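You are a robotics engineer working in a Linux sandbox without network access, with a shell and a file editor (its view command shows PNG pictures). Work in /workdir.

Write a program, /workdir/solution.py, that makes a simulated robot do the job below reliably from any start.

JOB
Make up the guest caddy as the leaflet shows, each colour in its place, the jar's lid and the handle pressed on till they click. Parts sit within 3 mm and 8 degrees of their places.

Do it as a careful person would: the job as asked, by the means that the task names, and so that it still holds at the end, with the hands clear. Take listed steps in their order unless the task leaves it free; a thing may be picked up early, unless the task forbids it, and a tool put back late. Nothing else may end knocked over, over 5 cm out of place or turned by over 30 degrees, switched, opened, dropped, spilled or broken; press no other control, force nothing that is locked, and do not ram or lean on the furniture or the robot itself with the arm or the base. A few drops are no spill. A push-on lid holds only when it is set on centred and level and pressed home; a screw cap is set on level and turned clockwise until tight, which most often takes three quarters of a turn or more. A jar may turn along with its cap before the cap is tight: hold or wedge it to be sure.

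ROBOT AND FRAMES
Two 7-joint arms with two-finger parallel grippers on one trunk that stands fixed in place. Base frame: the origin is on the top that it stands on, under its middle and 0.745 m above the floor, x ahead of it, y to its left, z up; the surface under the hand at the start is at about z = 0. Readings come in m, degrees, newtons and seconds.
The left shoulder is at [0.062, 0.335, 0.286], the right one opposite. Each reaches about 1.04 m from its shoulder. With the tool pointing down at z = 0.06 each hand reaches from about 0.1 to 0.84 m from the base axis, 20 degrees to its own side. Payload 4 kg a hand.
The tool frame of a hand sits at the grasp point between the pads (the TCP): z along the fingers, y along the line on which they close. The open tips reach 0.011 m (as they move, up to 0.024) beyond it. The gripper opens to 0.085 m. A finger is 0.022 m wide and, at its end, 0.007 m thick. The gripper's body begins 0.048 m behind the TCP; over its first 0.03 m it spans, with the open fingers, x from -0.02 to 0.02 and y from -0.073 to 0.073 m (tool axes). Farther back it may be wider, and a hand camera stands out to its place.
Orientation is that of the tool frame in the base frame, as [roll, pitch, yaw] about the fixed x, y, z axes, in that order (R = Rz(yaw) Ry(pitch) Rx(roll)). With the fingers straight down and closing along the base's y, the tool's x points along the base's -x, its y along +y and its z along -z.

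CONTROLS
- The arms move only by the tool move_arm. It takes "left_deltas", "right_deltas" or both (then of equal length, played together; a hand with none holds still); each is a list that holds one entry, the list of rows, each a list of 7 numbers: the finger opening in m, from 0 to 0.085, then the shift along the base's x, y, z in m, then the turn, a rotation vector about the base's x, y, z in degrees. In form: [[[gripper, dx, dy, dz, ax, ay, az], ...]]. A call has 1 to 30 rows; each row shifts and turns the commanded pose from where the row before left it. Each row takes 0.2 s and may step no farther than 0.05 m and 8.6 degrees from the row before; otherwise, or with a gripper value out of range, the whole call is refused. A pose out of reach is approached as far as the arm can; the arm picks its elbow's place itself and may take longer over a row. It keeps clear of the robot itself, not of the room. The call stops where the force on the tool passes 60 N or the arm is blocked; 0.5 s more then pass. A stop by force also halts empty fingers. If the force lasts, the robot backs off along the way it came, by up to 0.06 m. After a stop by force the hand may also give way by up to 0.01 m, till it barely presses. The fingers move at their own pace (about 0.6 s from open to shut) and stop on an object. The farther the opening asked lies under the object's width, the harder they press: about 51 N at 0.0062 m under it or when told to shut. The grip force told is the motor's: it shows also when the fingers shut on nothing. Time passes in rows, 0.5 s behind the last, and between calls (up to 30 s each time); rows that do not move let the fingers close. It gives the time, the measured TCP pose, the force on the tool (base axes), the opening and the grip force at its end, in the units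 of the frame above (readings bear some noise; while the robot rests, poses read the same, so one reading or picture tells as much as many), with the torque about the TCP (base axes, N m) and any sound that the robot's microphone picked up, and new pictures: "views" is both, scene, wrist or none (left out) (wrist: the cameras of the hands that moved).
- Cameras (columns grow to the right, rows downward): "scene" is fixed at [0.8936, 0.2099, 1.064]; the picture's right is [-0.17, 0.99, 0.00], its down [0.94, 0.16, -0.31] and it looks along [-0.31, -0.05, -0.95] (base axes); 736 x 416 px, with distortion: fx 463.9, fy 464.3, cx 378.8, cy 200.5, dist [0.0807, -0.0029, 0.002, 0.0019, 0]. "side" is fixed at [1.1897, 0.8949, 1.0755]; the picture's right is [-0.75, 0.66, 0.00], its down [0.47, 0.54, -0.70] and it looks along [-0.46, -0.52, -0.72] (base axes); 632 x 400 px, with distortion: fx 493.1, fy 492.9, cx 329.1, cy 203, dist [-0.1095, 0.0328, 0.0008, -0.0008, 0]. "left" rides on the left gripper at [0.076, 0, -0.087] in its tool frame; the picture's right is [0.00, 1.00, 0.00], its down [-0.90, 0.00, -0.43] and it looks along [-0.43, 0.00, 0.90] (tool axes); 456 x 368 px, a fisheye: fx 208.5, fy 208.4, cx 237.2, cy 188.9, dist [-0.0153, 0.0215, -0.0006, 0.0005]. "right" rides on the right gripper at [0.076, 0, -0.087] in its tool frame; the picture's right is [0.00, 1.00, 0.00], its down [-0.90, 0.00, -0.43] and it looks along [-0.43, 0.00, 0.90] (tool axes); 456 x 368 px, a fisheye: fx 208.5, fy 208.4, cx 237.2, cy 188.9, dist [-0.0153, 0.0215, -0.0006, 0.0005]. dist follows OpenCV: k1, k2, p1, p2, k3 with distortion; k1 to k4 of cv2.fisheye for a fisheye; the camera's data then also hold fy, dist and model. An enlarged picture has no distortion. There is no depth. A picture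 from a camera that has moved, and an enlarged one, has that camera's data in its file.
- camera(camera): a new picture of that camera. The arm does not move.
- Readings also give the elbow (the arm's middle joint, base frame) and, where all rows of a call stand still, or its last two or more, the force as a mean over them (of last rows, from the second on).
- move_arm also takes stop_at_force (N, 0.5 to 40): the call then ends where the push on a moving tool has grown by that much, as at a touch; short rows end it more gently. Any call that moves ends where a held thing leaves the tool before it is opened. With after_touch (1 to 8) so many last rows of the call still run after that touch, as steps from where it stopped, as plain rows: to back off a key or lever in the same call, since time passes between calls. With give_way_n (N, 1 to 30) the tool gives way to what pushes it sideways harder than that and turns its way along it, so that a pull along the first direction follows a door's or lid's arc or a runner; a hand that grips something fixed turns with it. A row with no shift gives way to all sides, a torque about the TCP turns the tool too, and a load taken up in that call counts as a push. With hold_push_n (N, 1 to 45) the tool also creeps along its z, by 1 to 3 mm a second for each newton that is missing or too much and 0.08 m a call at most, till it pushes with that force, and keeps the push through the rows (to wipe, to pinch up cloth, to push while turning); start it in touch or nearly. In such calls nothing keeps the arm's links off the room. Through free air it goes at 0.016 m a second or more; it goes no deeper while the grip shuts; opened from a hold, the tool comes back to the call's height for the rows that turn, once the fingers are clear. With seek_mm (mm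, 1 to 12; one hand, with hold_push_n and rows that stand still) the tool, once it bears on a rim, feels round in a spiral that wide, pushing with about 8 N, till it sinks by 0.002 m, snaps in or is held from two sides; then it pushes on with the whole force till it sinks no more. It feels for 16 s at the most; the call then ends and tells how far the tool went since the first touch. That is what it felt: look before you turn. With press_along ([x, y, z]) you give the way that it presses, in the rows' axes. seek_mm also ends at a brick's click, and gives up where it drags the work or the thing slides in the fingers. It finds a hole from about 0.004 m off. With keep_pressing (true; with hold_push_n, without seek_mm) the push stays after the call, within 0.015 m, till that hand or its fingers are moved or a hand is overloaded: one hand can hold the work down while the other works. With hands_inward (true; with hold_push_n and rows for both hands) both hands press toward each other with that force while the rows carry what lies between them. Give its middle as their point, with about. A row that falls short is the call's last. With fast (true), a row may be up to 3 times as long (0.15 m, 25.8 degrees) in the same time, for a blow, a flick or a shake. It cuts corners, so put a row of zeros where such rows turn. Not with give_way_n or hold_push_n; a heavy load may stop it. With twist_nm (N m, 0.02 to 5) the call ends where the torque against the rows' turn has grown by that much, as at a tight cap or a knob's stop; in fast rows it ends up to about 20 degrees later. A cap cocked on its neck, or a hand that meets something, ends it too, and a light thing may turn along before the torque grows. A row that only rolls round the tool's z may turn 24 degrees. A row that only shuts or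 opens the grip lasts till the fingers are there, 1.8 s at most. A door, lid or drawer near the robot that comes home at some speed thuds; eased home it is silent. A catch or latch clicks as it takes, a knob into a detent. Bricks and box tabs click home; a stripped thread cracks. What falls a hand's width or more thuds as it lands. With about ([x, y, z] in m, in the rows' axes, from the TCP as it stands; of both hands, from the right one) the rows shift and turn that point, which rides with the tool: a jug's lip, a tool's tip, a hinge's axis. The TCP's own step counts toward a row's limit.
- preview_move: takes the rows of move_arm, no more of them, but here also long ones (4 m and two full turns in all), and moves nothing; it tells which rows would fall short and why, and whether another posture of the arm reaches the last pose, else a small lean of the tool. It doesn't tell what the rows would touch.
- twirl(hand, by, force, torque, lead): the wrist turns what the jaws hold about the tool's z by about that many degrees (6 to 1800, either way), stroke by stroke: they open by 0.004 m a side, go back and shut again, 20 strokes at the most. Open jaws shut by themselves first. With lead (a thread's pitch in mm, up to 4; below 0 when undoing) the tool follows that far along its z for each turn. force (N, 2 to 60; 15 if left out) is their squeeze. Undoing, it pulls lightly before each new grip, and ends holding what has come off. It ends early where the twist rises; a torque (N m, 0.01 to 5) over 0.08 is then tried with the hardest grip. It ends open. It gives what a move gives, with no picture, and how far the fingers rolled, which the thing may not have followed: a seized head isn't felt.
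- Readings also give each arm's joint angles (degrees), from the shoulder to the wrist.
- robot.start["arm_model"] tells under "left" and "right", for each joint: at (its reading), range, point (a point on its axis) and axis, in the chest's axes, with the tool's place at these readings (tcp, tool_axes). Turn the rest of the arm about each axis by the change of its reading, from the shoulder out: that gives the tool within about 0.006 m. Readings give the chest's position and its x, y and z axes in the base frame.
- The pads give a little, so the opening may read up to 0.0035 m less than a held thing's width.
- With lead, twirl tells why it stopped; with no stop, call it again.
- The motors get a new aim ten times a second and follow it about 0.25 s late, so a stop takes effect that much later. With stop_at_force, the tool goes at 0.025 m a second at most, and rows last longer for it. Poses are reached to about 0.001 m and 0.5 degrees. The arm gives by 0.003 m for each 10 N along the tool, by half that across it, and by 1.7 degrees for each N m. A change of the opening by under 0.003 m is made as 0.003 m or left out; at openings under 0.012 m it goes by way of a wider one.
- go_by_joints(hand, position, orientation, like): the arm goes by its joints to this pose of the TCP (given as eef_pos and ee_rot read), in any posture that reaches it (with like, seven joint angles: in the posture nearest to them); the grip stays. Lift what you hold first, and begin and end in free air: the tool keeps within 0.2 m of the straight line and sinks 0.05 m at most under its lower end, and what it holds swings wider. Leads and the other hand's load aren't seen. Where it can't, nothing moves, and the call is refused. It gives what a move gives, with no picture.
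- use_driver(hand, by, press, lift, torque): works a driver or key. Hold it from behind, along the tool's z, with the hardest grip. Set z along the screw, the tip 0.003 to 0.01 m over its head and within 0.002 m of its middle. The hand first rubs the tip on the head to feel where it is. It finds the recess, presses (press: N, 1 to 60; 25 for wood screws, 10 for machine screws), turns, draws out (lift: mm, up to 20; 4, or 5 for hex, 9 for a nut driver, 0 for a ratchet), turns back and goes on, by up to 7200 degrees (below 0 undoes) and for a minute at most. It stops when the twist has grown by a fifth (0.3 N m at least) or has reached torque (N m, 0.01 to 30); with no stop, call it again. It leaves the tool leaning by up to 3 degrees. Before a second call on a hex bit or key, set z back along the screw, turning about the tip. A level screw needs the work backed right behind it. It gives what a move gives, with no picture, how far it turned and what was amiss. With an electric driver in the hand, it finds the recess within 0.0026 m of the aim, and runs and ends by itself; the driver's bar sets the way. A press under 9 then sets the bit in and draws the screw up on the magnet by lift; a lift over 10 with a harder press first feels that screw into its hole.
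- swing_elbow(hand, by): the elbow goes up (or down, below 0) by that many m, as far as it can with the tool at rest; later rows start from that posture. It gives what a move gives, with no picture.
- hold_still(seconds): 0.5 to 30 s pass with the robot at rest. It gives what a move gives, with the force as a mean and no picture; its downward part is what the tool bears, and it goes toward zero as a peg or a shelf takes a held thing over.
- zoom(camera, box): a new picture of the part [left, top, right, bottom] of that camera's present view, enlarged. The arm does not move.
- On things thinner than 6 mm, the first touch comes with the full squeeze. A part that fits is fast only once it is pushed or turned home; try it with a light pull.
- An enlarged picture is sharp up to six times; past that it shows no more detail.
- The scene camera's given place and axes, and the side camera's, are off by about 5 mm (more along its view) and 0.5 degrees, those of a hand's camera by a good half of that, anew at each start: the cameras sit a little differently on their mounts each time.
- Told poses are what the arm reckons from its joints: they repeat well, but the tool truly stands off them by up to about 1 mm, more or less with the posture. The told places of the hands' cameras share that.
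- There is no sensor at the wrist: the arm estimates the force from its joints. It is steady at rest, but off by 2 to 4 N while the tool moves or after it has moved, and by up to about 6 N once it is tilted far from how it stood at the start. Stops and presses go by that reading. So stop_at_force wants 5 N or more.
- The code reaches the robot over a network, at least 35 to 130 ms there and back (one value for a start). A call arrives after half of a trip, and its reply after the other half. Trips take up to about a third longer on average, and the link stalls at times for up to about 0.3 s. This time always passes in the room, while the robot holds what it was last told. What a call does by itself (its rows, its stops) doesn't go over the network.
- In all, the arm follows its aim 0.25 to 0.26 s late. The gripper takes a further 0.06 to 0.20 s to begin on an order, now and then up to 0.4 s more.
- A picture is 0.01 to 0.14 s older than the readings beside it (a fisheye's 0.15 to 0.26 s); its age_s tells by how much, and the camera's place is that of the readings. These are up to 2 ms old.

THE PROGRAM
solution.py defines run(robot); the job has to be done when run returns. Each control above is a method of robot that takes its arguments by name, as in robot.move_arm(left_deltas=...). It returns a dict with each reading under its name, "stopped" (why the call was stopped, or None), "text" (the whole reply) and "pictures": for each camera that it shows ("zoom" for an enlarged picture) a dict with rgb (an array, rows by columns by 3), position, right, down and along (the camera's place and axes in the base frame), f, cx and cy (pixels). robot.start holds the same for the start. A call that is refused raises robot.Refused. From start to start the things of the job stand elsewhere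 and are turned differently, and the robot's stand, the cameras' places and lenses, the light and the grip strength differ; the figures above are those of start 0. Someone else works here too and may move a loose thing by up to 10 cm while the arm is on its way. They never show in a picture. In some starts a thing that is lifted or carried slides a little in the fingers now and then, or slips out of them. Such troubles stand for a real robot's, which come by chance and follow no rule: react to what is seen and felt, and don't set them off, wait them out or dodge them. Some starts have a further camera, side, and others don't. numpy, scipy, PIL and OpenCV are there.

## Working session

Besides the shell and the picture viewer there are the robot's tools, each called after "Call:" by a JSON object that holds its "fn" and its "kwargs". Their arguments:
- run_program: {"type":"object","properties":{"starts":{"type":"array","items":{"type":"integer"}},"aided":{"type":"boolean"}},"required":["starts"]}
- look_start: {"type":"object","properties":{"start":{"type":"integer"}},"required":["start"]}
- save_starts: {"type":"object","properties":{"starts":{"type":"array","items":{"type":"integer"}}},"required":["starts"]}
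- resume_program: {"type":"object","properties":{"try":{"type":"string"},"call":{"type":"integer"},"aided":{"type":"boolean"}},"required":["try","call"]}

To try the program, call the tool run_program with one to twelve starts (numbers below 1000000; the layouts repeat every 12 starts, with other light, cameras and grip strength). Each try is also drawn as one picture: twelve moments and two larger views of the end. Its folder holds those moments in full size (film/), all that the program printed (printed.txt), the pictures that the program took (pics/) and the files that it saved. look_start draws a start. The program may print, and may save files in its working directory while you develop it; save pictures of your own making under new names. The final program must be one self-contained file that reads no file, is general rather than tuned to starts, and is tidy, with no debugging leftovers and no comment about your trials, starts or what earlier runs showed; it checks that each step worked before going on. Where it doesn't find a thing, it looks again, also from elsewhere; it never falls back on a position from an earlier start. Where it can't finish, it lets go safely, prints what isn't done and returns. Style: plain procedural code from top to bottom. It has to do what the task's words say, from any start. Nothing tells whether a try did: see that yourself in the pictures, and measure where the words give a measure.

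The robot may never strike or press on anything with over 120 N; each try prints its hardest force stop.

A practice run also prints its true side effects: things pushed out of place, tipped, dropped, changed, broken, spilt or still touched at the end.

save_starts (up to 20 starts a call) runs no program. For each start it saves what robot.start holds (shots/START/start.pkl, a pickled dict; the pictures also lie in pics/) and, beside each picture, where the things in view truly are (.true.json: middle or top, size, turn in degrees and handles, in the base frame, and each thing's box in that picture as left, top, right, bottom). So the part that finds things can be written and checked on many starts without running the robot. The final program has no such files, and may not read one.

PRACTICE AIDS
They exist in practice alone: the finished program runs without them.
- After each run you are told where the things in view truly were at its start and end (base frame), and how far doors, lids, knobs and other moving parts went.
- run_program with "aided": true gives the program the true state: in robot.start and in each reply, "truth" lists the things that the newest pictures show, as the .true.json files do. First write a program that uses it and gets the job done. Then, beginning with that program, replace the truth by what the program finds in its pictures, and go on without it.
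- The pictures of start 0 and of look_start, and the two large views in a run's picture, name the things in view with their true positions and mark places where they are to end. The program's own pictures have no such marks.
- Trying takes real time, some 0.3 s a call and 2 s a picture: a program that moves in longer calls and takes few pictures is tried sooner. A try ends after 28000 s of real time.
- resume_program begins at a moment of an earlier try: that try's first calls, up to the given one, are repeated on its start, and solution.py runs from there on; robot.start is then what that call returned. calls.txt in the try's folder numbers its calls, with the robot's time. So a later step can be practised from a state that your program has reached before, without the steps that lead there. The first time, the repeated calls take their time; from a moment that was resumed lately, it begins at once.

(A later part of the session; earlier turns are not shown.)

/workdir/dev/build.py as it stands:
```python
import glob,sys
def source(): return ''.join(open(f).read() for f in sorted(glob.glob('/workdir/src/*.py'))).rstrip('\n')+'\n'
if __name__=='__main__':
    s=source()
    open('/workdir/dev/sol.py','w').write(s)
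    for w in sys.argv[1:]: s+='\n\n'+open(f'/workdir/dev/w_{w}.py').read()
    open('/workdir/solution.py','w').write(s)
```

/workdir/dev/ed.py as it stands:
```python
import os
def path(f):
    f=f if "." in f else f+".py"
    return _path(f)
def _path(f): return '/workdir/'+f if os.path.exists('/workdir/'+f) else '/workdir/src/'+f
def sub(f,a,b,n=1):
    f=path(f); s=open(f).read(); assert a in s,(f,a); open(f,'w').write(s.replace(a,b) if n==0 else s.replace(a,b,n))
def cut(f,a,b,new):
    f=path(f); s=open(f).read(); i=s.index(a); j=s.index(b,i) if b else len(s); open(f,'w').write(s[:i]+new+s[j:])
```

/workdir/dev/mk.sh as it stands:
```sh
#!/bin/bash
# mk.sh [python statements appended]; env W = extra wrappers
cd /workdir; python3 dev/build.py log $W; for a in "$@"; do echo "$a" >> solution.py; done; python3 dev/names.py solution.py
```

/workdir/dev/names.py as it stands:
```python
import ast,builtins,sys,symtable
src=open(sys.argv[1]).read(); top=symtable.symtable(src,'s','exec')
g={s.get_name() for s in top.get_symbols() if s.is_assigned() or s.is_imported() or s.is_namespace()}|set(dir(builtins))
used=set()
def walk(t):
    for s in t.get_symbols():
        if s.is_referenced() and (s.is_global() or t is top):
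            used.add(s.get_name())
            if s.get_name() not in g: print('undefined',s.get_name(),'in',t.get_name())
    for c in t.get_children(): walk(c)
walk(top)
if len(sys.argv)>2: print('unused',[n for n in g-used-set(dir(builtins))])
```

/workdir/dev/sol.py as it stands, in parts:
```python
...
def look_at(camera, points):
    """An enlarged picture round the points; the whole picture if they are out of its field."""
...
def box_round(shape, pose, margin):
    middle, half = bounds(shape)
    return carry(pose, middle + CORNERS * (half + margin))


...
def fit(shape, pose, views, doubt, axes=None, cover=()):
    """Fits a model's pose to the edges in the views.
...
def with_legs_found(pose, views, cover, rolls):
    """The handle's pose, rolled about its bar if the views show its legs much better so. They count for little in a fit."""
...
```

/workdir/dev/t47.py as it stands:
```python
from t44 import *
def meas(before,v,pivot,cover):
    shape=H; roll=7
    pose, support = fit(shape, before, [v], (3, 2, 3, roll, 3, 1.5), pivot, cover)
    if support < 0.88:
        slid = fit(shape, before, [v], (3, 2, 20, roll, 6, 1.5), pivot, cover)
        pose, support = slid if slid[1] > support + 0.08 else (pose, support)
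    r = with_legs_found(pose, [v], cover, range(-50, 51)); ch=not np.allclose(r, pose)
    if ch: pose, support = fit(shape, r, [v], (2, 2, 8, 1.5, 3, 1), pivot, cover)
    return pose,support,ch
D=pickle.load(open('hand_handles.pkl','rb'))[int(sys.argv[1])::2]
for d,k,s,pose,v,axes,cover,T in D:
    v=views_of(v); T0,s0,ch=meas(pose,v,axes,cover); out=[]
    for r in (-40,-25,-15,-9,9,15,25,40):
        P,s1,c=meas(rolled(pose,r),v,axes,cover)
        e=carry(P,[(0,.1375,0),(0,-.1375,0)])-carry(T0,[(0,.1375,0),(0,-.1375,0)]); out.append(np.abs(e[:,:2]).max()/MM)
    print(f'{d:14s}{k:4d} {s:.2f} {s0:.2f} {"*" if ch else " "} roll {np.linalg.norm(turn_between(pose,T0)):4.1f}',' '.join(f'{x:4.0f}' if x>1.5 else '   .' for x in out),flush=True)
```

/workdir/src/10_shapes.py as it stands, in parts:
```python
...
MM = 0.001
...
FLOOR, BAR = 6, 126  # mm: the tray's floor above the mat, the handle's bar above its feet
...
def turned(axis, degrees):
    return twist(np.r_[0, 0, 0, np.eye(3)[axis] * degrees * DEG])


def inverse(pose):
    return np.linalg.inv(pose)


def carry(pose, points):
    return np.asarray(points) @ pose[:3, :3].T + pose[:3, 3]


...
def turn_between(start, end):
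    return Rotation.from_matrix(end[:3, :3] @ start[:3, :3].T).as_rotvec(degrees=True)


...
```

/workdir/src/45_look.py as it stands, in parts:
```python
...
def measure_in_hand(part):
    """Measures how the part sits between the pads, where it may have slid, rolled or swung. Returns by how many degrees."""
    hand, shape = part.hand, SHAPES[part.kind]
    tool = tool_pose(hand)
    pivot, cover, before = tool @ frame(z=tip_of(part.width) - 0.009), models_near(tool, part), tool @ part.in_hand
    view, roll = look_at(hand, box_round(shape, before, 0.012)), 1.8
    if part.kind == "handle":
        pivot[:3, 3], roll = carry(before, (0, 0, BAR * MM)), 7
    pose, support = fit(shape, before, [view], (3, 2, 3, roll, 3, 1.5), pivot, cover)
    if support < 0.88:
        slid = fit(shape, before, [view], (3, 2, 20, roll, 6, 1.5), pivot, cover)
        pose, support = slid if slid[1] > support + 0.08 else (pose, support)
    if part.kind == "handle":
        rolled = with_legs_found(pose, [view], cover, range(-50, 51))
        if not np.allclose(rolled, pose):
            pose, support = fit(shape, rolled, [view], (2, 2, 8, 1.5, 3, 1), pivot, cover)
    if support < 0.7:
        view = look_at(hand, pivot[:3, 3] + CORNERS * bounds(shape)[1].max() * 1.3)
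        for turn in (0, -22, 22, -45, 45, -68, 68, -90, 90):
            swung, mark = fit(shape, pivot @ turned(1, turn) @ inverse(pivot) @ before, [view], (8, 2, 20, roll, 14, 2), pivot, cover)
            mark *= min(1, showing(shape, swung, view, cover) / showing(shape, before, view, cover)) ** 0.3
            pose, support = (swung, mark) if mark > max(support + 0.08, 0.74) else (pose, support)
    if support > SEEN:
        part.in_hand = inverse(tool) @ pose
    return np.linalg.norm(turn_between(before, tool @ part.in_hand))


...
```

```bash
cd /workdir/dev && python3 - <<'EOF'
s=open('t47.py').read()
a=s.index('def meas'); b=s.index('D=pickle')
s=s[:a]+'''def meas(before,v,pivot,cover):
    shape=H; roll=7
    r = with_legs_found(before, [v], cover, range(-50, 51)); ch=not np.allclose(r, before)
    pose, support = fit(shape, r, [v], (3, 2, 3, roll, 3, 1.5), pivot, cover)
    if support < 0.88:
        slid = fit(shape, r, [v], (3, 2, 20, roll, 6, 1.5), pivot, cover)
        pose, support = slid if slid[1] > support + 0.08 else (pose, support)
    return pose,support,ch
'''+s[b:]
s=s.replace("roll {np.linalg.norm(turn_between(pose,T0)):4.1f}'","roll {np.linalg.norm(turn_between(pose,T0)):4.1f} d{np.abs(carry(T,[(0,.1375,0),(0,-.1375,0)])-carry(T0,[(0,.1375,0),(0,-.1375,0)]))[:,:2].max()/MM:4.1f}'")
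open('t48.py','w').write(s)
EOF
(timeout 570 python3 t48.py 0 > o1.txt 2>&1 & timeout 570 python3 t48.py 1 > o2.txt 2>&1; wait); sort o1.txt o2.txt | grep -v "  roll.\{11\}   .    .    .    .    .    .    .    .$"
```

```text
025_start15    140 0.68 0.87   roll  1.0 d 2.3    6    6    6    6    6    6    6    6
025_start17    125 0.82 0.90   roll  0.4 d 0.9    2    2    2    2    2    2    2    2
025_start19    171 0.69 0.80   roll  0.2 d 0.6   81    .    .    .    .    .    .    .
025_start20    310 0.77 0.87   roll  0.5 d 1.0   81   61    .    .    9    9    9  117
026_start18    152 0.79 0.83 * roll  7.4 d11.6    .    .    .    8    .    .    .    .
026_start20    113 0.75 0.71   roll  0.2 d 0.4   81   56    3    3   10   10   10  118
026_start25    138 0.72 0.85   roll  2.9 d 6.2    2    2    2    2    2    2    2    2
026_start26    109 0.78 0.78   roll  0.3 d 1.1   89    4    4    4    3    3    3    3
027_start27    113 0.87 0.89   roll  0.5 d 0.5    .    .    .    .    .    .    .    .
027_start28    128 0.87 0.89   roll  0.2 d 0.5    .    .    .    .    .    .    .    .
028_start29    107 0.91 0.91   roll  0.2 d 0.0    .    .    .    .    .    .    .    .
028_start30    123 0.85 0.85   roll  0.4 d 0.0    .    .    .    .    .    .    .    .
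028_start32    106 0.91 0.91   roll  0.6 d 0.0    .    .    .    .    .    .    .    .
028_start33    118 0.89 0.89   roll  0.3 d 0.0    .    .    .    .    .    .    .    .
028_start34    107 0.88 0.88   roll  0.3 d 0.0    .    .    .    .    .    .    .    .
029_start1008  168 0.86 0.86   roll  0.2 d 0.0    .    .    .    .    .    .    .    .
029_start1009  170 0.88 0.88   roll  0.3 d 0.0    .    .    .    .    .    .    .    .
029_start1011  145 0.87 0.87   roll  0.5 d 0.0    .    .    .    .    .    .    .    .
029_start1012  159 0.89 0.89   roll  1.9 d 0.0    .    .    .    .    .    .    .    .
029_start1013  118 0.89 0.89   roll  0.1 d 0.0    .    .    .    .    .    .    .    .
029_start1014  155 0.85 0.85   roll  0.5 d 0.0    .    .    .    .    .    .    .    .
029_start1015  119 0.62 0.94 * roll 12.8 d 3.3    8    8    5    .    .    .    .  147
029_start1016  189 0.84 0.94   roll  0.8 d 0.6    .    .    .    .    .    .    .    .
034_start1018  137 0.91 0.91   roll  0.5 d 0.0    .    .    .    .    .    .    .    .
034_start1021  126 0.87 0.87   roll  0.8 d 0.0    .    .    .    .    .    .    .    .
034_start1022  162 0.81 0.90   roll  0.7 d 1.5    .    .    .    .    .    .    .    .
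034_start1023  265 0.90 0.90   roll  0.2 d 0.0    .    .    .    .    .    .    .    .
034_start1024  161 0.89 0.89   roll  0.4 d 0.0    .    .    .    .    .    .    .    .
035_start1027  183 0.90 0.90   roll  0.4 d 0.0    .    .    .    .    .    .    .    .
035_start1028  239 0.89 0.89   roll  0.2 d 0.0    .    .    .    .    .    .    .    .
035_start1029  164 0.88 0.88   roll  0.4 d 0.0    .    .    .    .    .    .    .    .
035_start1030  400 0.89 0.89   roll  0.2 d 0.0    .    .    .    .    .    .    .    .
035_start1031  172 0.91 0.91   roll  0.6 d 0.0    .    .    .    .    .    .    .    .
036_start37    147 0.90 0.90   roll  0.4 d 0.0    .    .    .    .    .    .    .    .
036_start38    163 0.84 0.84   roll  0.2 d 0.0    .    .    .    .    .    .    .    .
036_start39    133 0.83 0.83   roll  0.6 d 0.0    .    .    .    .    .    .    .    .
036_start40    144 0.88 0.88   roll  0.6 d 0.0    .    .    .    .    .    .    .    .
036_start41    354 0.86 0.86   roll  0.4 d 0.0    .    .    .    .    .    .    .    .
036_start42    146 0.90 0.90   roll  0.2 d 0.0    .    .    .    .    .    .    .    .
036_start43    141 0.85 0.85   roll  0.5 d 0.0    .    .    .    .    .    .    .    .
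036_start44    149 0.90 0.90   roll  0.7 d 0.0    .    .    .    .    .    .    .    .
036_start45    199 0.88 0.88   roll  0.5 d 0.0    .    .    .    .    .    .    .    .
036_start46    148 0.83 0.83   roll  0.7 d 0.0    .    .    .    .    .    .    .    .
036_start47    132 0.89 0.89   roll  0.4 d 0.0    .    .    .    .    .    .    .    .
036_start48    133 0.92 0.92   roll  0.2 d 0.0    .    .    .    .    .    .    .    .
038_start49    131 0.91 0.91   roll  0.5 d 0.0    .    .    .    .    .    .    .    .
038_start50    145 0.77 0.77   roll  0.9 d 0.0    .    .    .    .    .    .    .    .
038_start51    137 0.82 0.82   roll  0.5 d 0.0    .    .    .    .    .    .    .    .
038_start52    139 0.84 0.84   roll  0.6 d 0.0    .    .    .    .    .    .    .    .
038_start53    134 0.86 0.86   roll  0.4 d 0.0    .    .    .    .    .    .    .    .
038_start54    150 0.90 0.90   roll  0.2 d 0.0    .    .    .    .    .    .    .    .
038_start55    139 0.83 0.94 * roll  2.5 d 2.8    .    .    .    .    .    .    .    .
038_start56    129 0.91 0.91   roll  0.1 d 0.0    .    .    .    .    .    .    .    .
038_start57    143 0.90 0.90   roll  0.4 d 0.0    .    .    .    .    .    .    .    .
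038_start58    127 0.90 0.90   roll  0.7 d 0.0    .    .    .    .    .    .    .    .
038_start59    127 0.89 0.89   roll  0.3 d 0.0    .    .    .    .    .    .    .    .
038_start60    142 0.89 0.89   roll  0.5 d 0.0    .    .    .    .    .    .    .    .
041_start1033  164 0.87 0.87   roll  0.4 d 0.0    .    .    .    .    .    .    .    .
041_start1035  211 0.91 0.91   roll  0.4 d 0.0    .    .    .    .    .    .    .    .
041_start1036   66 0.90 0.90   roll  3.3 d 0.0    .    .    .    .    .    .    .    .
041_start1037  138 0.92 0.92   roll  0.1 d 0.0    .    .    .    .    .    .    .    .
041_start1039  103 0.88 0.88   roll  0.8 d 0.0    .    .    .    .    .    .    .    .
048_start72      5 0.86 0.86   roll  0.6 d 0.0    .    .    .    .    .    .    .    .
048_start72     12 0.90 0.90   roll  1.2 d 0.0    .    .    .    .    .    .    .    .
048_start72     19 0.85 0.97   roll  1.1 d 0.6    .    .    .    .    .    .    .    .
050_start1056   12 0.79 0.93   roll  0.7 d 0.9    .    .    .    .    .    .    .    .
050_start1058   15 0.93 0.93   roll  2.2 d 0.0    .    .    .    .    .    .    .    .
050_start1061   12 0.72 0.84   roll  0.3 d 1.2    .    .    .    .    .    .    .    .
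050_start1063    9 0.76 0.76   roll  0.7 d 0.0    .    .    .    .    .    .    .    .
050_start1063   13 0.79 0.65 * roll  9.3 d20.9    .    .    .   15    .    .   76  109
050_start1063   20 0.81 0.81   roll  3.8 d 0.0   33    .    .    .    .    .    .    .
050_start1063   22 0.71 0.90   roll  0.9 d 1.6   72   98   26   12   23   43   57   84
050_start1063   34 0.63 0.84 * roll 30.3 d62.8  144  119    .    .    .    .    .    .
```

```bash
cd /workdir/dev && python3 - <<'EOF'
from ed import *
cut('45_look','''    view, roll = look_at(hand, box_round(shape, before, 0.012))''','''    if support < 0.7:
        view = look_at(hand, pivot''','''    view, guess, roll = look_at(hand, box_round(shape, before, 0.012)), before, 1.8
    if part.kind == "handle":
        pivot[:3, 3], guess, roll = carry(before, (0, 0, BAR * MM)), with_legs_found(before, [view], cover, range(-50, 51)), 7
    pose, support = fit(shape, guess, [view], (3, 2, 3, roll, 3, 1.5), pivot, cover)
    if support < 0.88:
        slid = fit(shape, guess, [view], (3, 2, 20, roll, 6, 1.5), pivot, cover)
        pose, support = slid if slid[1] > support + 0.08 else (pose, support)
''')
sub('45_look','pivot @ turned(1, turn) @ inverse(pivot) @ before, [view], (8, 2, 20','pivot @ turned(1, turn) @ inverse(pivot) @ guess, [view], (8, 2, 20')
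EOF
sed -n '/^def measure_in_hand/,/^def follow_mat/p' ../src/45_look.py; cat res.sh; cd /workdir; W=stress dev/mk.sh "RATE=0; FORCE={'handle':['travel']}; ONLY=[18]; TRIES=8"
```

```text
def measure_in_hand(part):
    """Measures how the part sits between the pads, where it may have slid, rolled or swung. Returns by how many degrees."""
    hand, shape = part.hand, SHAPES[part.kind]
    tool = tool_pose(hand)
    pivot, cover, before = tool @ frame(z=tip_of(part.width) - 0.009), models_near(tool, part), tool @ part.in_hand
    view, guess, roll = look_at(hand, box_round(shape, before, 0.012)), before, 1.8
    if part.kind == "handle":
        pivot[:3, 3], guess, roll = carry(before, (0, 0, BAR * MM)), with_legs_found(before, [view], cover, range(-50, 51)), 7
    pose, support = fit(shape, guess, [view], (3, 2, 3, roll, 3, 1.5), pivot, cover)
    if support < 0.88:
        slid = fit(shape, guess, [view], (3, 2, 20, roll, 6, 1.5), pivot, cover)
        pose, support = slid if slid[1] > support + 0.08 else (pose, support)
    if support < 0.7:
        view = look_at(hand, pivot[:3, 3] + CORNERS * bounds(shape)[1].max() * 1.3)
        for turn in (0, -22, 22, -45, 45, -68, 68, -90, 90):
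            swung, mark = fit(shape, pivot @ turned(1, turn) @ inverse(pivot) @ guess, [view], (8, 2, 20, roll, 14, 2), pivot, cover)
            mark *= min(1, showing(shape, swung, view, cover) / showing(shape, before, view, cover)) ** 0.3
            pose, support = (swung, mark) if mark > max(support + 0.08, 0.74) else (pose, support)
    if support > SEEN:
        part.in_hand = inverse(tool) @ pose
    return np.linalg.norm(turn_between(before, tool @ part.in_hand))


def follow_mat(load, least):
#!/bin/bash
# res.sh RUN K [statements]
f=$(ls /workdir/runs/$1/state_$(printf %02d $2)_* | head -1); echo $f; shift; shift; W="drop $W" /workdir/dev/mk.sh "RESUME='$f'" "$@"
```

Call:
{"fn": "run_program", "kwargs": {"starts": [1063,1064,1065,1066,1070,1073], "aided": true}}

```text
start 1063: the program ran to its end; ended at 352 s after 185 calls; force stops 0; side effects: none; picture: runs/051_start1063/film.png
truly, at the start (base frame, m): long divider middle [0.668, 0.21, 0.029], turned 90.0 degrees; short divider middle [0.605, -0.045, 0.029], turned 90.0 degrees; short divider middle [0.605, 0.465, 0.029], turned 90.0 degrees; bottle block middle [0.437, 0.005, 0.034], turned 90.0 degrees; bottle block middle [0.437, 0.415, 0.034], turned 90.0 degrees; toothbrush block middle [0.602, -0.171, 0.034], turned -110.0 degrees; soap dish middle [0.522, -0.005, 0.034], turned 90.0 degrees; lavender soap middle [0.66, -0.083, 0.023], turned 73.0 degrees; travel shampoo bottle middle [0.52, -0.185, 0.054], turned 163.0 degrees; travel conditioner bottle middle [0.555, 0.579, 0.054], turned 122.0 degrees; travel body wash bottle middle [0.479, -0.119, 0.054], turned 125.0 degrees; travel lotion bottle middle [0.525, -0.095, 0.054], turned 90.0 degrees; travel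 toothbrush middle [0.428, 0.554, 0.076], turned 90.0 degrees; travel toothbrush middle [0.478, 0.602, 0.076], turned 90.0 degrees; bath cap carton middle [0.516, 0.402, 0.047], turned 130.0 degrees; nail kit carton middle [0.671, 0.527, 0.047], turned -114.0 degrees
truly, at the end (base frame, m): long divider middle [0.668, 0.21, 0.029], turned 90.0 degrees; short divider middle [0.605, -0.045, 0.029], turned 90.0 degrees; short divider middle [0.605, 0.465, 0.029], turned 90.0 degrees; bottle block middle [0.437, 0.005, 0.034], turned 90.0 degrees; bottle block middle [0.437, 0.415, 0.034], turned 90.0 degrees; toothbrush block middle [0.602, -0.171, 0.034], turned -110.0 degrees; soap dish middle [0.522, -0.005, 0.034], turned 90.0 degrees; lavender soap middle [0.66, -0.083, 0.023], turned 73.0 degrees; travel shampoo bottle middle [0.52, -0.185, 0.054], turned 163.0 degrees; travel conditioner bottle middle [0.555, 0.579, 0.054], turned 122.0 degrees; travel body wash bottle middle [0.479, -0.119, 0.054], turned 125.0 degrees; travel lotion bottle middle [0.525, -0.095, 0.054], turned 90.0 degrees; travel toothbrush middle [0.428, 0.554, 0.076], turned 90.0 degrees; travel toothbrush middle [0.478, 0.602, 0.076], turned 90.0 degrees; bath cap carton middle [0.516, 0.402, 0.047], turned 130.0 degrees; nail kit carton middle [0.671, 0.527, 0.047], turned -114.0 degrees

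start 1064: the program ran to its end; ended at 359 s after 182 calls; force stops 0; side effects: none; picture: runs/051_start1064/film.png
truly, at the start (base frame, m): long divider middle [0.668, 0.21, 0.029], turned 90.0 degrees; short divider middle [0.605, -0.045, 0.029], turned 90.0 degrees; short divider middle [0.605, 0.465, 0.029], turned 90.0 degrees; bottle block middle [0.437, 0.005, 0.034], turned 90.0 degrees; bottle block middle [0.437, 0.415, 0.034], turned 90.0 degrees; toothbrush block middle [0.457, -0.091, 0.034], turned -88.0 degrees; soap dish middle [0.522, -0.005, 0.034], turned 90.0 degrees; lavender soap middle [0.528, -0.18, 0.023], turned 149.0 degrees; travel shampoo bottle middle [0.687, -0.146, 0.054], turned -48.0 degrees; travel conditioner bottle middle [0.566, 0.595, 0.054], turned -85.0 degrees; travel body wash bottle middle [0.408, -0.153, 0.054], turned 125.0 degrees; travel lotion bottle middle [0.652, -0.095, 0.054], turned 178.0 degrees; travel toothbrush middle [0.428, 0.554, 0.076], turned 90.0 degrees; travel toothbrush middle [0.478, 0.602, 0.076], turned 90.0 degrees; bath cap carton middle [0.437, 0.502, 0.047], turned 90.0 degrees; nail kit carton middle [0.56, 0.429, 0.047], turned -179.0 degrees
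truly, at the end (base frame, m): long divider middle [0.668, 0.21, 0.029], turned 90.0 degrees; short divider middle [0.605, -0.045, 0.029], turned 90.0 degrees; short divider middle [0.605, 0.465, 0.029], turned 90.0 degrees; bottle block middle [0.437, 0.005, 0.034], turned 90.0 degrees; bottle block middle [0.437, 0.415, 0.034], turned 90.0 degrees; toothbrush block middle [0.457, -0.091, 0.034], turned -88.0 degrees; soap dish middle [0.522, -0.005, 0.034], turned 90.0 degrees; lavender soap middle [0.528, -0.18, 0.023], turned 149.0 degrees; travel shampoo bottle middle [0.687, -0.146, 0.054], turned -48.0 degrees; travel conditioner bottle middle [0.566, 0.595, 0.054], turned -85.0 degrees; travel body wash bottle middle [0.408, -0.153, 0.054], turned 125.0 degrees; travel lotion bottle middle [0.652, -0.095, 0.054], turned 178.0 degrees; travel toothbrush middle [0.428, 0.554, 0.076], turned 90.0 degrees; travel toothbrush middle [0.478, 0.602, 0.076], turned 90.0 degrees; bath cap carton middle [0.437, 0.502, 0.047], turned 90.0 degrees; nail kit carton middle [0.56, 0.429, 0.047], turned -179.0 degrees

start 1065: the program ran to its end; ended at 420 s after 178 calls; force stops 0; side effects: none; picture: runs/051_start1065/film.png
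truly, at the start (base frame, m): long divider middle [0.668, 0.21, 0.029], turned 90.0 degrees; short divider middle [0.605, -0.045, 0.029], turned 90.0 degrees; short divider middle [0.605, 0.465, 0.029], turned 90.0 degrees; bottle block middle [0.437, 0.005, 0.034], turned 90.0 degrees; bottle block middle [0.437, 0.415, 0.034], turned 90.0 degrees; toothbrush block middle [0.46, -0.09, 0.034], turned -1.0 degrees; soap dish middle [0.522, -0.005, 0.034], turned 90.0 degrees; lavender soap middle [0.67, -0.085, 0.023], turned -88.0 degrees; travel shampoo bottle middle [0.513, -0.171, 0.054], turned 9.0 degrees; travel conditioner bottle middle [0.619, 0.601, 0.054], turned -84.0 degrees; travel body wash bottle middle [0.362, -0.166, 0.014], turned -88.0 degrees; travel lotion bottle middle [0.613, -0.147, 0.054], turned -30.0 degrees; travel toothbrush middle [0.428, 0.554, 0.076], turned 90.0 degrees; travel toothbrush middle [0.478, 0.602, 0.076], turned 90.0 degrees; bath cap carton middle [0.65, 0.538, 0.047], turned 171.0 degrees; nail kit carton middle [0.665, 0.388, 0.047], turned 92.0 degrees
truly, at the end (base frame, m): long divider middle [0.668, 0.21, 0.029], turned 90.0 degrees; short divider middle [0.605, -0.045, 0.029], turned 90.0 degrees; short divider middle [0.605, 0.465, 0.029], turned 90.0 degrees; bottle block middle [0.437, 0.005, 0.034], turned 90.0 degrees; bottle block middle [0.437, 0.415, 0.034], turned 90.0 degrees; toothbrush block middle [0.46, -0.09, 0.034], turned -1.0 degrees; soap dish middle [0.522, -0.005, 0.034], turned 90.0 degrees; lavender soap middle [0.67, -0.085, 0.023], turned -88.0 degrees; travel shampoo bottle middle [0.513, -0.171, 0.054], turned 9.0 degrees; travel conditioner bottle middle [0.619, 0.601, 0.054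], turned -84.0 degrees; travel body wash bottle middle [0.362, -0.166, 0.014], turned -88.0 degrees; travel lotion bottle middle [0.613, -0.147, 0.054], turned -30.0 degrees; travel toothbrush middle [0.428, 0.554, 0.076], turned 90.0 degrees; travel toothbrush middle [0.478, 0.602, 0.076], turned 90.0 degrees; bath cap carton middle [0.65, 0.538, 0.047], turned 171.0 degrees; nail kit carton middle [0.665, 0.388, 0.047], turned 92.0 degrees
FAILED there is no way to take the handle

start 1066: the program ran to its end; ended at 588 s after 287 calls; force stops 0; side effects: none; picture: runs/051_start1066/film.png
truly, at the start (base frame, m): long divider middle [0.668, 0.21, 0.029], turned 90.0 degrees; short divider middle [0.605, -0.045, 0.029], turned 90.0 degrees; short divider middle [0.605, 0.465, 0.029], turned 90.0 degrees; bottle block middle [0.437, 0.005, 0.034], turned 90.0 degrees; bottle block middle [0.437, 0.415, 0.034], turned 90.0 degrees; toothbrush block middle [0.437, -0.095, 0.034], turned 90.0 degrees; soap dish middle [0.522, -0.005, 0.034], turned 90.0 degrees; lavender soap middle [0.687, -0.092, 0.023], turned 106.0 degrees; travel shampoo bottle middle [0.553, -0.162, 0.054], turned -78.0 degrees; travel conditioner bottle middle [0.681, 0.546, 0.054], turned -112.0 degrees; travel body wash bottle middle [0.437, -0.172, 0.054], turned 90.0 degrees; travel lotion bottle middle [0.525, -0.095, 0.054], turned 90.0 degrees; travel toothbrush middle [0.428, 0.554, 0.076], turned 90.0 degrees; travel toothbrush middle [0.478, 0.602, 0.076], turned 90.0 degrees; bath cap carton middle [0.437, 0.502, 0.047], turned 90.0 degrees; nail kit carton middle [0.522, 0.406, 0.047], turned 90.0 degrees
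truly, at the end (base frame, m): long divider middle [0.668, 0.21, 0.029], turned 90.0 degrees; short divider middle [0.605, -0.045, 0.029], turned 90.0 degrees; short divider middle [0.605, 0.465, 0.029], turned 90.0 degrees; bottle block middle [0.437, 0.005, 0.034], turned 90.0 degrees; bottle block middle [0.437, 0.415, 0.034], turned 90.0 degrees; toothbrush block middle [0.437, -0.095, 0.034], turned 90.0 degrees; soap dish middle [0.522, -0.005, 0.034], turned 90.0 degrees; lavender soap middle [0.687, -0.092, 0.023], turned 106.0 degrees; travel shampoo bottle middle [0.553, -0.162, 0.054], turned -78.0 degrees; travel conditioner bottle middle [0.681, 0.546, 0.054], turned -112.0 degrees; travel body wash bottle middle [0.437, -0.172, 0.054], turned 90.0 degrees; travel lotion bottle middle [0.525, -0.095, 0.054], turned 90.0 degrees; travel toothbrush middle [0.428, 0.554, 0.076], turned 90.0 degrees; travel toothbrush middle [0.478, 0.602, 0.076], turned 90.0 degrees; bath cap carton middle [0.437, 0.502, 0.047], turned 90.0 degrees; nail kit carton middle [0.522, 0.406, 0.047], turned 90.0 degrees

start 1070: the program ran to its end; ended at 255 s after 148 calls; force stops 0; side effects: none; picture: runs/051_start1070/film.png
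truly, at the start (base frame, m): long divider middle [0.55, -0.041, 0.029], turned 45.0 degrees; short divider middle [0.325, -0.177, 0.029], turned 45.0 degrees; short divider middle [0.686, 0.184, 0.029], turned 45.0 degrees; bottle block middle [0.242, -0.023, 0.034], turned 45.0 degrees; bottle block middle [0.572, 0.325, 0.034], turned 59.0 degrees; toothbrush block middle [0.171, -0.093, 0.034], turned 45.0 degrees; soap dish middle [0.295, -0.09, 0.034], turned 45.0 degrees; lavender soap middle [0.356, -0.235, 0.023], turned 93.0 degrees; travel shampoo bottle middle [0.316, -0.298, 0.054], turned 28.0 degrees; travel conditioner bottle middle [0.771, 0.259, 0.054], turned -121.0 degrees; travel body wash bottle middle [0.188, -0.163, 0.054], turned 76.0 degrees; travel lotion bottle middle [0.267, -0.177, 0.054], turned -179.0 degrees; travel toothbrush middle [0.624, 0.372, 0.076], turned 45.0 degrees; travel toothbrush middle [0.693, 0.371, 0.076], turned 45.0 degrees; bath cap carton middle [0.784, 0.175, 0.047], turned -132.0 degrees; nail kit carton middle [0.585, 0.201, 0.047], turned 45.0 degrees
truly, at the end (base frame, m): long divider middle [0.55, -0.041, 0.029], turned 45.0 degrees; short divider middle [0.325, -0.177, 0.029], turned 45.0 degrees; short divider middle [0.686, 0.184, 0.029], turned 45.0 degrees; bottle block middle [0.242, -0.023, 0.034], turned 45.0 degrees; bottle block middle [0.572, 0.325, 0.034], turned 59.0 degrees; toothbrush block middle [0.171, -0.093, 0.034], turned 45.0 degrees; soap dish middle [0.295, -0.09, 0.034], turned 45.0 degrees; lavender soap middle [0.356, -0.235, 0.023], turned 93.0 degrees; travel shampoo bottle middle [0.316, -0.298, 0.054], turned 28.0 degrees; travel conditioner bottle middle [0.771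, 0.259, 0.054], turned -121.0 degrees; travel body wash bottle middle [0.188, -0.163, 0.054], turned 76.0 degrees; travel lotion bottle middle [0.267, -0.177, 0.054], turned -179.0 degrees; travel toothbrush middle [0.624, 0.372, 0.076], turned 45.0 degrees; travel toothbrush middle [0.693, 0.371, 0.076], turned 45.0 degrees; bath cap carton middle [0.784, 0.175, 0.047], turned -132.0 degrees; nail kit carton middle [0.585, 0.201, 0.047], turned 45.0 degrees

start 1073: the program ran to its end; ended at 263 s after 153 calls; force stops 0; side effects: none; picture: runs/051_start1073/film.png
truly, at the start (base frame, m): long divider middle [0.585, -0.076, 0.029], turned 45.0 degrees; short divider middle [0.361, -0.212, 0.029], turned 45.0 degrees; short divider middle [0.721, 0.148, 0.029], turned 45.0 degrees; bottle block middle [0.277, -0.058, 0.034], turned 45.0 degrees; bottle block middle [0.567, 0.232, 0.034], turned 45.0 degrees; toothbrush block middle [0.206, -0.129, 0.034], turned 45.0 degrees; soap dish middle [0.33, -0.125, 0.034], turned 45.0 degrees; lavender soap middle [0.4, -0.29, 0.023], turned -113.0 degrees; travel shampoo bottle middle [0.272, -0.254, 0.054], turned -49.0 degrees; travel conditioner bottle middle [0.702, 0.289, 0.054], turned 145.0 degrees; travel body wash bottle middle [0.195, -0.201, 0.054], turned -110.0 degrees; travel lotion bottle middle [0.329, -0.322, 0.054], turned 169.0 degrees; travel toothbrush middle [0.659, 0.337, 0.076], turned 45.0 degrees; travel toothbrush middle [0.728, 0.335, 0.076], turned 45.0 degrees; bath cap carton middle [0.629, 0.293, 0.047], turned 45.0 degrees; nail kit carton middle [0.621, 0.165, 0.047], turned 45.0 degrees
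truly, at the end (base frame, m): long divider middle [0.585, -0.076, 0.029], turned 45.0 degrees; short divider middle [0.361, -0.212, 0.029], turned 45.0 degrees; short divider middle [0.721, 0.148, 0.029], turned 45.0 degrees; bottle block middle [0.277, -0.058, 0.034], turned 45.0 degrees; bottle block middle [0.567, 0.232, 0.034], turned 45.0 degrees; toothbrush block middle [0.206, -0.129, 0.034], turned 45.0 degrees; soap dish middle [0.33, -0.125, 0.034], turned 45.0 degrees; lavender soap middle [0.4, -0.29, 0.023], turned -113.0 degrees; travel shampoo bottle middle [0.272, -0.254, 0.054], turned -49.0 degrees; travel conditioner bottle middle [0.702, 0.289, 0.054], turned 145.0 degrees; travel body wash bottle middle [0.195, -0.201, 0.054], turned -110.0 degrees; travel lotion bottle middle [0.329, -0.322, 0.054], turned 169.0 degrees; travel toothbrush middle [0.659, 0.337, 0.076], turned 45.0 degrees; travel toothbrush middle [0.728, 0.335, 0.076], turned 45.0 degrees; bath cap carton middle [0.629, 0.293, 0.047], turned 45.0 degrees; nail kit carton middle [0.621, 0.165, 0.047], turned 45.0 degrees
```

```bash
cd /workdir && cp dev/final_047.py solution.py; for s in 1063 1064 1065 1066 1070 1073; do echo "== $s"; sed -n '/STEP handle/,$p' runs/051_start$s/log.txt | grep -v "   at \|press \|search\|mould\|   fit\|dump\|: touch" | cut -c1-130; done
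```

```text
== 1063
[77] STEP handle t 106.7 real 251
[77] plan handle place left 0.018 0.031 15.2248
[89] grip 17.7 22.6 7.0
[93] DROP handle
[94] LOST handle [-73.98   0.76  75.24   0.35   0.1    0.05]
[109] find_again handle 0.8319 [ 145.22   -5.3    84.85    5.54 -116.27   11.3 ]
[109] plan handle offer right 0.008 0.021 8.9706
[126] grip 8.0 38.1 7.0
[135] plan over ('place', np.float64(15.149304376697701), array([-0.  ,  0.  ,  0.13]))
[139] plan over ('place', np.float64(15.149296656565118), array([-0.  ,  0.  ,  0.13]))
[150] grip 17.7 22.4 7.0
[168] put handle short 1.0297 slide 0.0 off [ 0.2  -0.21  1.03 -0.24  0.   -0.23] [-0.5, 1.5, -0.8]
[181]   ! move_arm ['heard: snap']
[181] felt proud -0.1743
[183] PLACE handle True [ 0.23 -0.87  1.09] in tray [ 0.23 -0.87  9.09]
[185] END real 617
== 1064
[73] STEP handle t 102.5 real 256
[73] plan handle place left 0.018 0.031 15.2249
[89] grip 17.6 34.0 7.0
[93] DROP handle
[94] LOST handle [-48.29   0.08  63.23  -0.06  -0.3   -0.21]
[109] find_again handle 0.8597 [-108.17   -0.7    40.34   -3.46   90.73    1.94]
[109] plan handle offer right 0.008 0.021 8.6093
[124] grip 8.0 34.0 7.0
[133] plan over ('place', np.float64(15.151538015154433), array([ 0.  , -0.  ,  0.13]))
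[145] grip 17.6 34.1 7.0
[162] put handle short 2.4653 slide 0.0 off [ 0.13 -0.63  2.47 -0.16  0.02  0.06] [-0.2, 0.0, -1.1]
[176]   ! move_arm ['heard: snap']
[176] felt proud -0.2232
[178] PLACE handle True [-0.1  -0.79  2.46] in tray [-0.1  -0.79 10.46]
[182] END real 614
== 1065
[78] STEP handle t 116.2 real 262
[78] plan handle place left 0.018 0.031 15.2261
[95] grip 17.8 29.8 7.0
[99] DROP handle
[100] LOST handle [-0.9   0.52 62.62  0.02  0.2  -0.22]
[120] find_again handle 0.9054 [-15.51  -2.4   48.28  -2.31 108.2    1.49]
[138] find_again handle 0.8655 [-16.18  -3.11  45.56  -2.2  106.93   1.54]
[156] find_again handle 0.9044 [-16.08  -2.76  47.03  -2.21 107.65   1.64]
[175] find_again handle 0.8893 [-17.3   -3.36  42.76  -2.71 105.33   1.1 ]
[175] FAILED handle there is no way to take the handle
[178] END real 717
== 1066
[77] STEP handle t 107.4 real 257
[77] plan handle place left 0.018 0.031 15.2245
[94] grip 17.7 33.0 7.0
[98] DROP handle
[99] LOST handle [-24.42  -0.47  62.92  -0.16   0.32 179.91]
[115] find_again handle 0.8307 [-73.21   7.    31.42 122.62   0.27 124.29]
[130] find_again handle 0.8378 [-75.54   3.98  39.84   1.85  90.37  -1.45]
[130] plan handle offer left 0.008 0.021 9.8567
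[145] grip 0.0 22.9 7.0
[146] grip 0.0 23.7 13.0
[164] find_again handle 0.8328 [-75.85   3.97  39.23   1.73  90.23  -1.46]
[164] plan handle offer left 0.008 0.021 9.8593
[182] grip 0.0 23.7 7.0
[183] grip 0.0 22.5 13.0
[200] find_again handle 0.719 [-68.32  -0.24  34.58  -0.92  86.41   0.06]
[200] plan handle offer right 0.008 0.021 8.5398
[214] plan handle offer right 0.008 0.021 8.5511
[230] grip 8.2 33.0 7.0
[240] plan over ('place', np.float64(15.15024319200372), array([ 0.  , -0.  ,  0.13]))
[251] grip 17.7 33.0 7.0
[268] put handle short 1.6571 slide 0.0 off [-0.18  0.04  1.66 -0.17 -0.15 -0.06] [-1.0, 0.9, 1.2]
[282]   ! move_arm ['heard: snap']
[282] felt proud -0.1776
[284] PLACE handle True [ 0.13 -0.27  1.66] in tray [ 0.13 -0.27  9.66]
[287] END real 953
== 1070
[80] STEP handle t 106.2 real 259
[80] plan handle place right 0.018 0.031 15.3079
[97] grip 17.6 30.8 7.0
[101] DROP handle
[102] LOST handle [-74.54  -0.03  74.66   0.08   0.2    0.19]
[106] find_again handle 0.8889 [-123.8    -0.76    0.58    0.23    0.21    0.18]
[106] plan handle place right 0.018 0.031 15.8263
[121] grip 17.6 31.0 7.0
[128] put handle short 3.3364 slide 0.0 off [ 0.32  0.26  3.34 -0.08 -0.13  0.11] [1.2, -0.7, 1.3]
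[144]   ! move_arm ['heard: snap']
[144] felt proud -0.2653
[146] PLACE handle True [0.2  0.22 3.26] in tray [-0.01  0.3  11.26]
[148] END real 484
== 1073
[86] STEP handle t 117.5 real 279
[86] plan handle place right 0.018 0.031 15.3255
[102] grip 17.6 39.2 7.0
[106] DROP handle
[107] LOST handle [-97.3    1.02  75.84  -0.07   0.1    0.29]
[111] find_again handle 0.8966 [-121.8     1.17    0.93    0.32   -2.55    0.  ]
[111] plan handle place right 0.018 0.031 15.8127
[122] grip 17.6 39.8 7.0
[134] put handle short 2.9104 slide 0.0 off [ 0.02  0.57  2.91  0.17 -0.02  0.01] [0.8, 0.1, 2.9]
[149]   ! move_arm ['heard: snap']
[149] felt proud -0.5415
[151] PLACE handle True [-0.13  1.    2.89] in tray [-0.79  0.62 10.89]
[153] END real 497
```

```bash
cd /workdir && cp -r src dev/src_bak12; df -h /workdir | tail -1; W=stress dev/mk.sh "RATE=0; FORCE={'handle':['travel']}; TRIES=10"
```

```text
/dev/vda        252G   19G   63G  24% /
```

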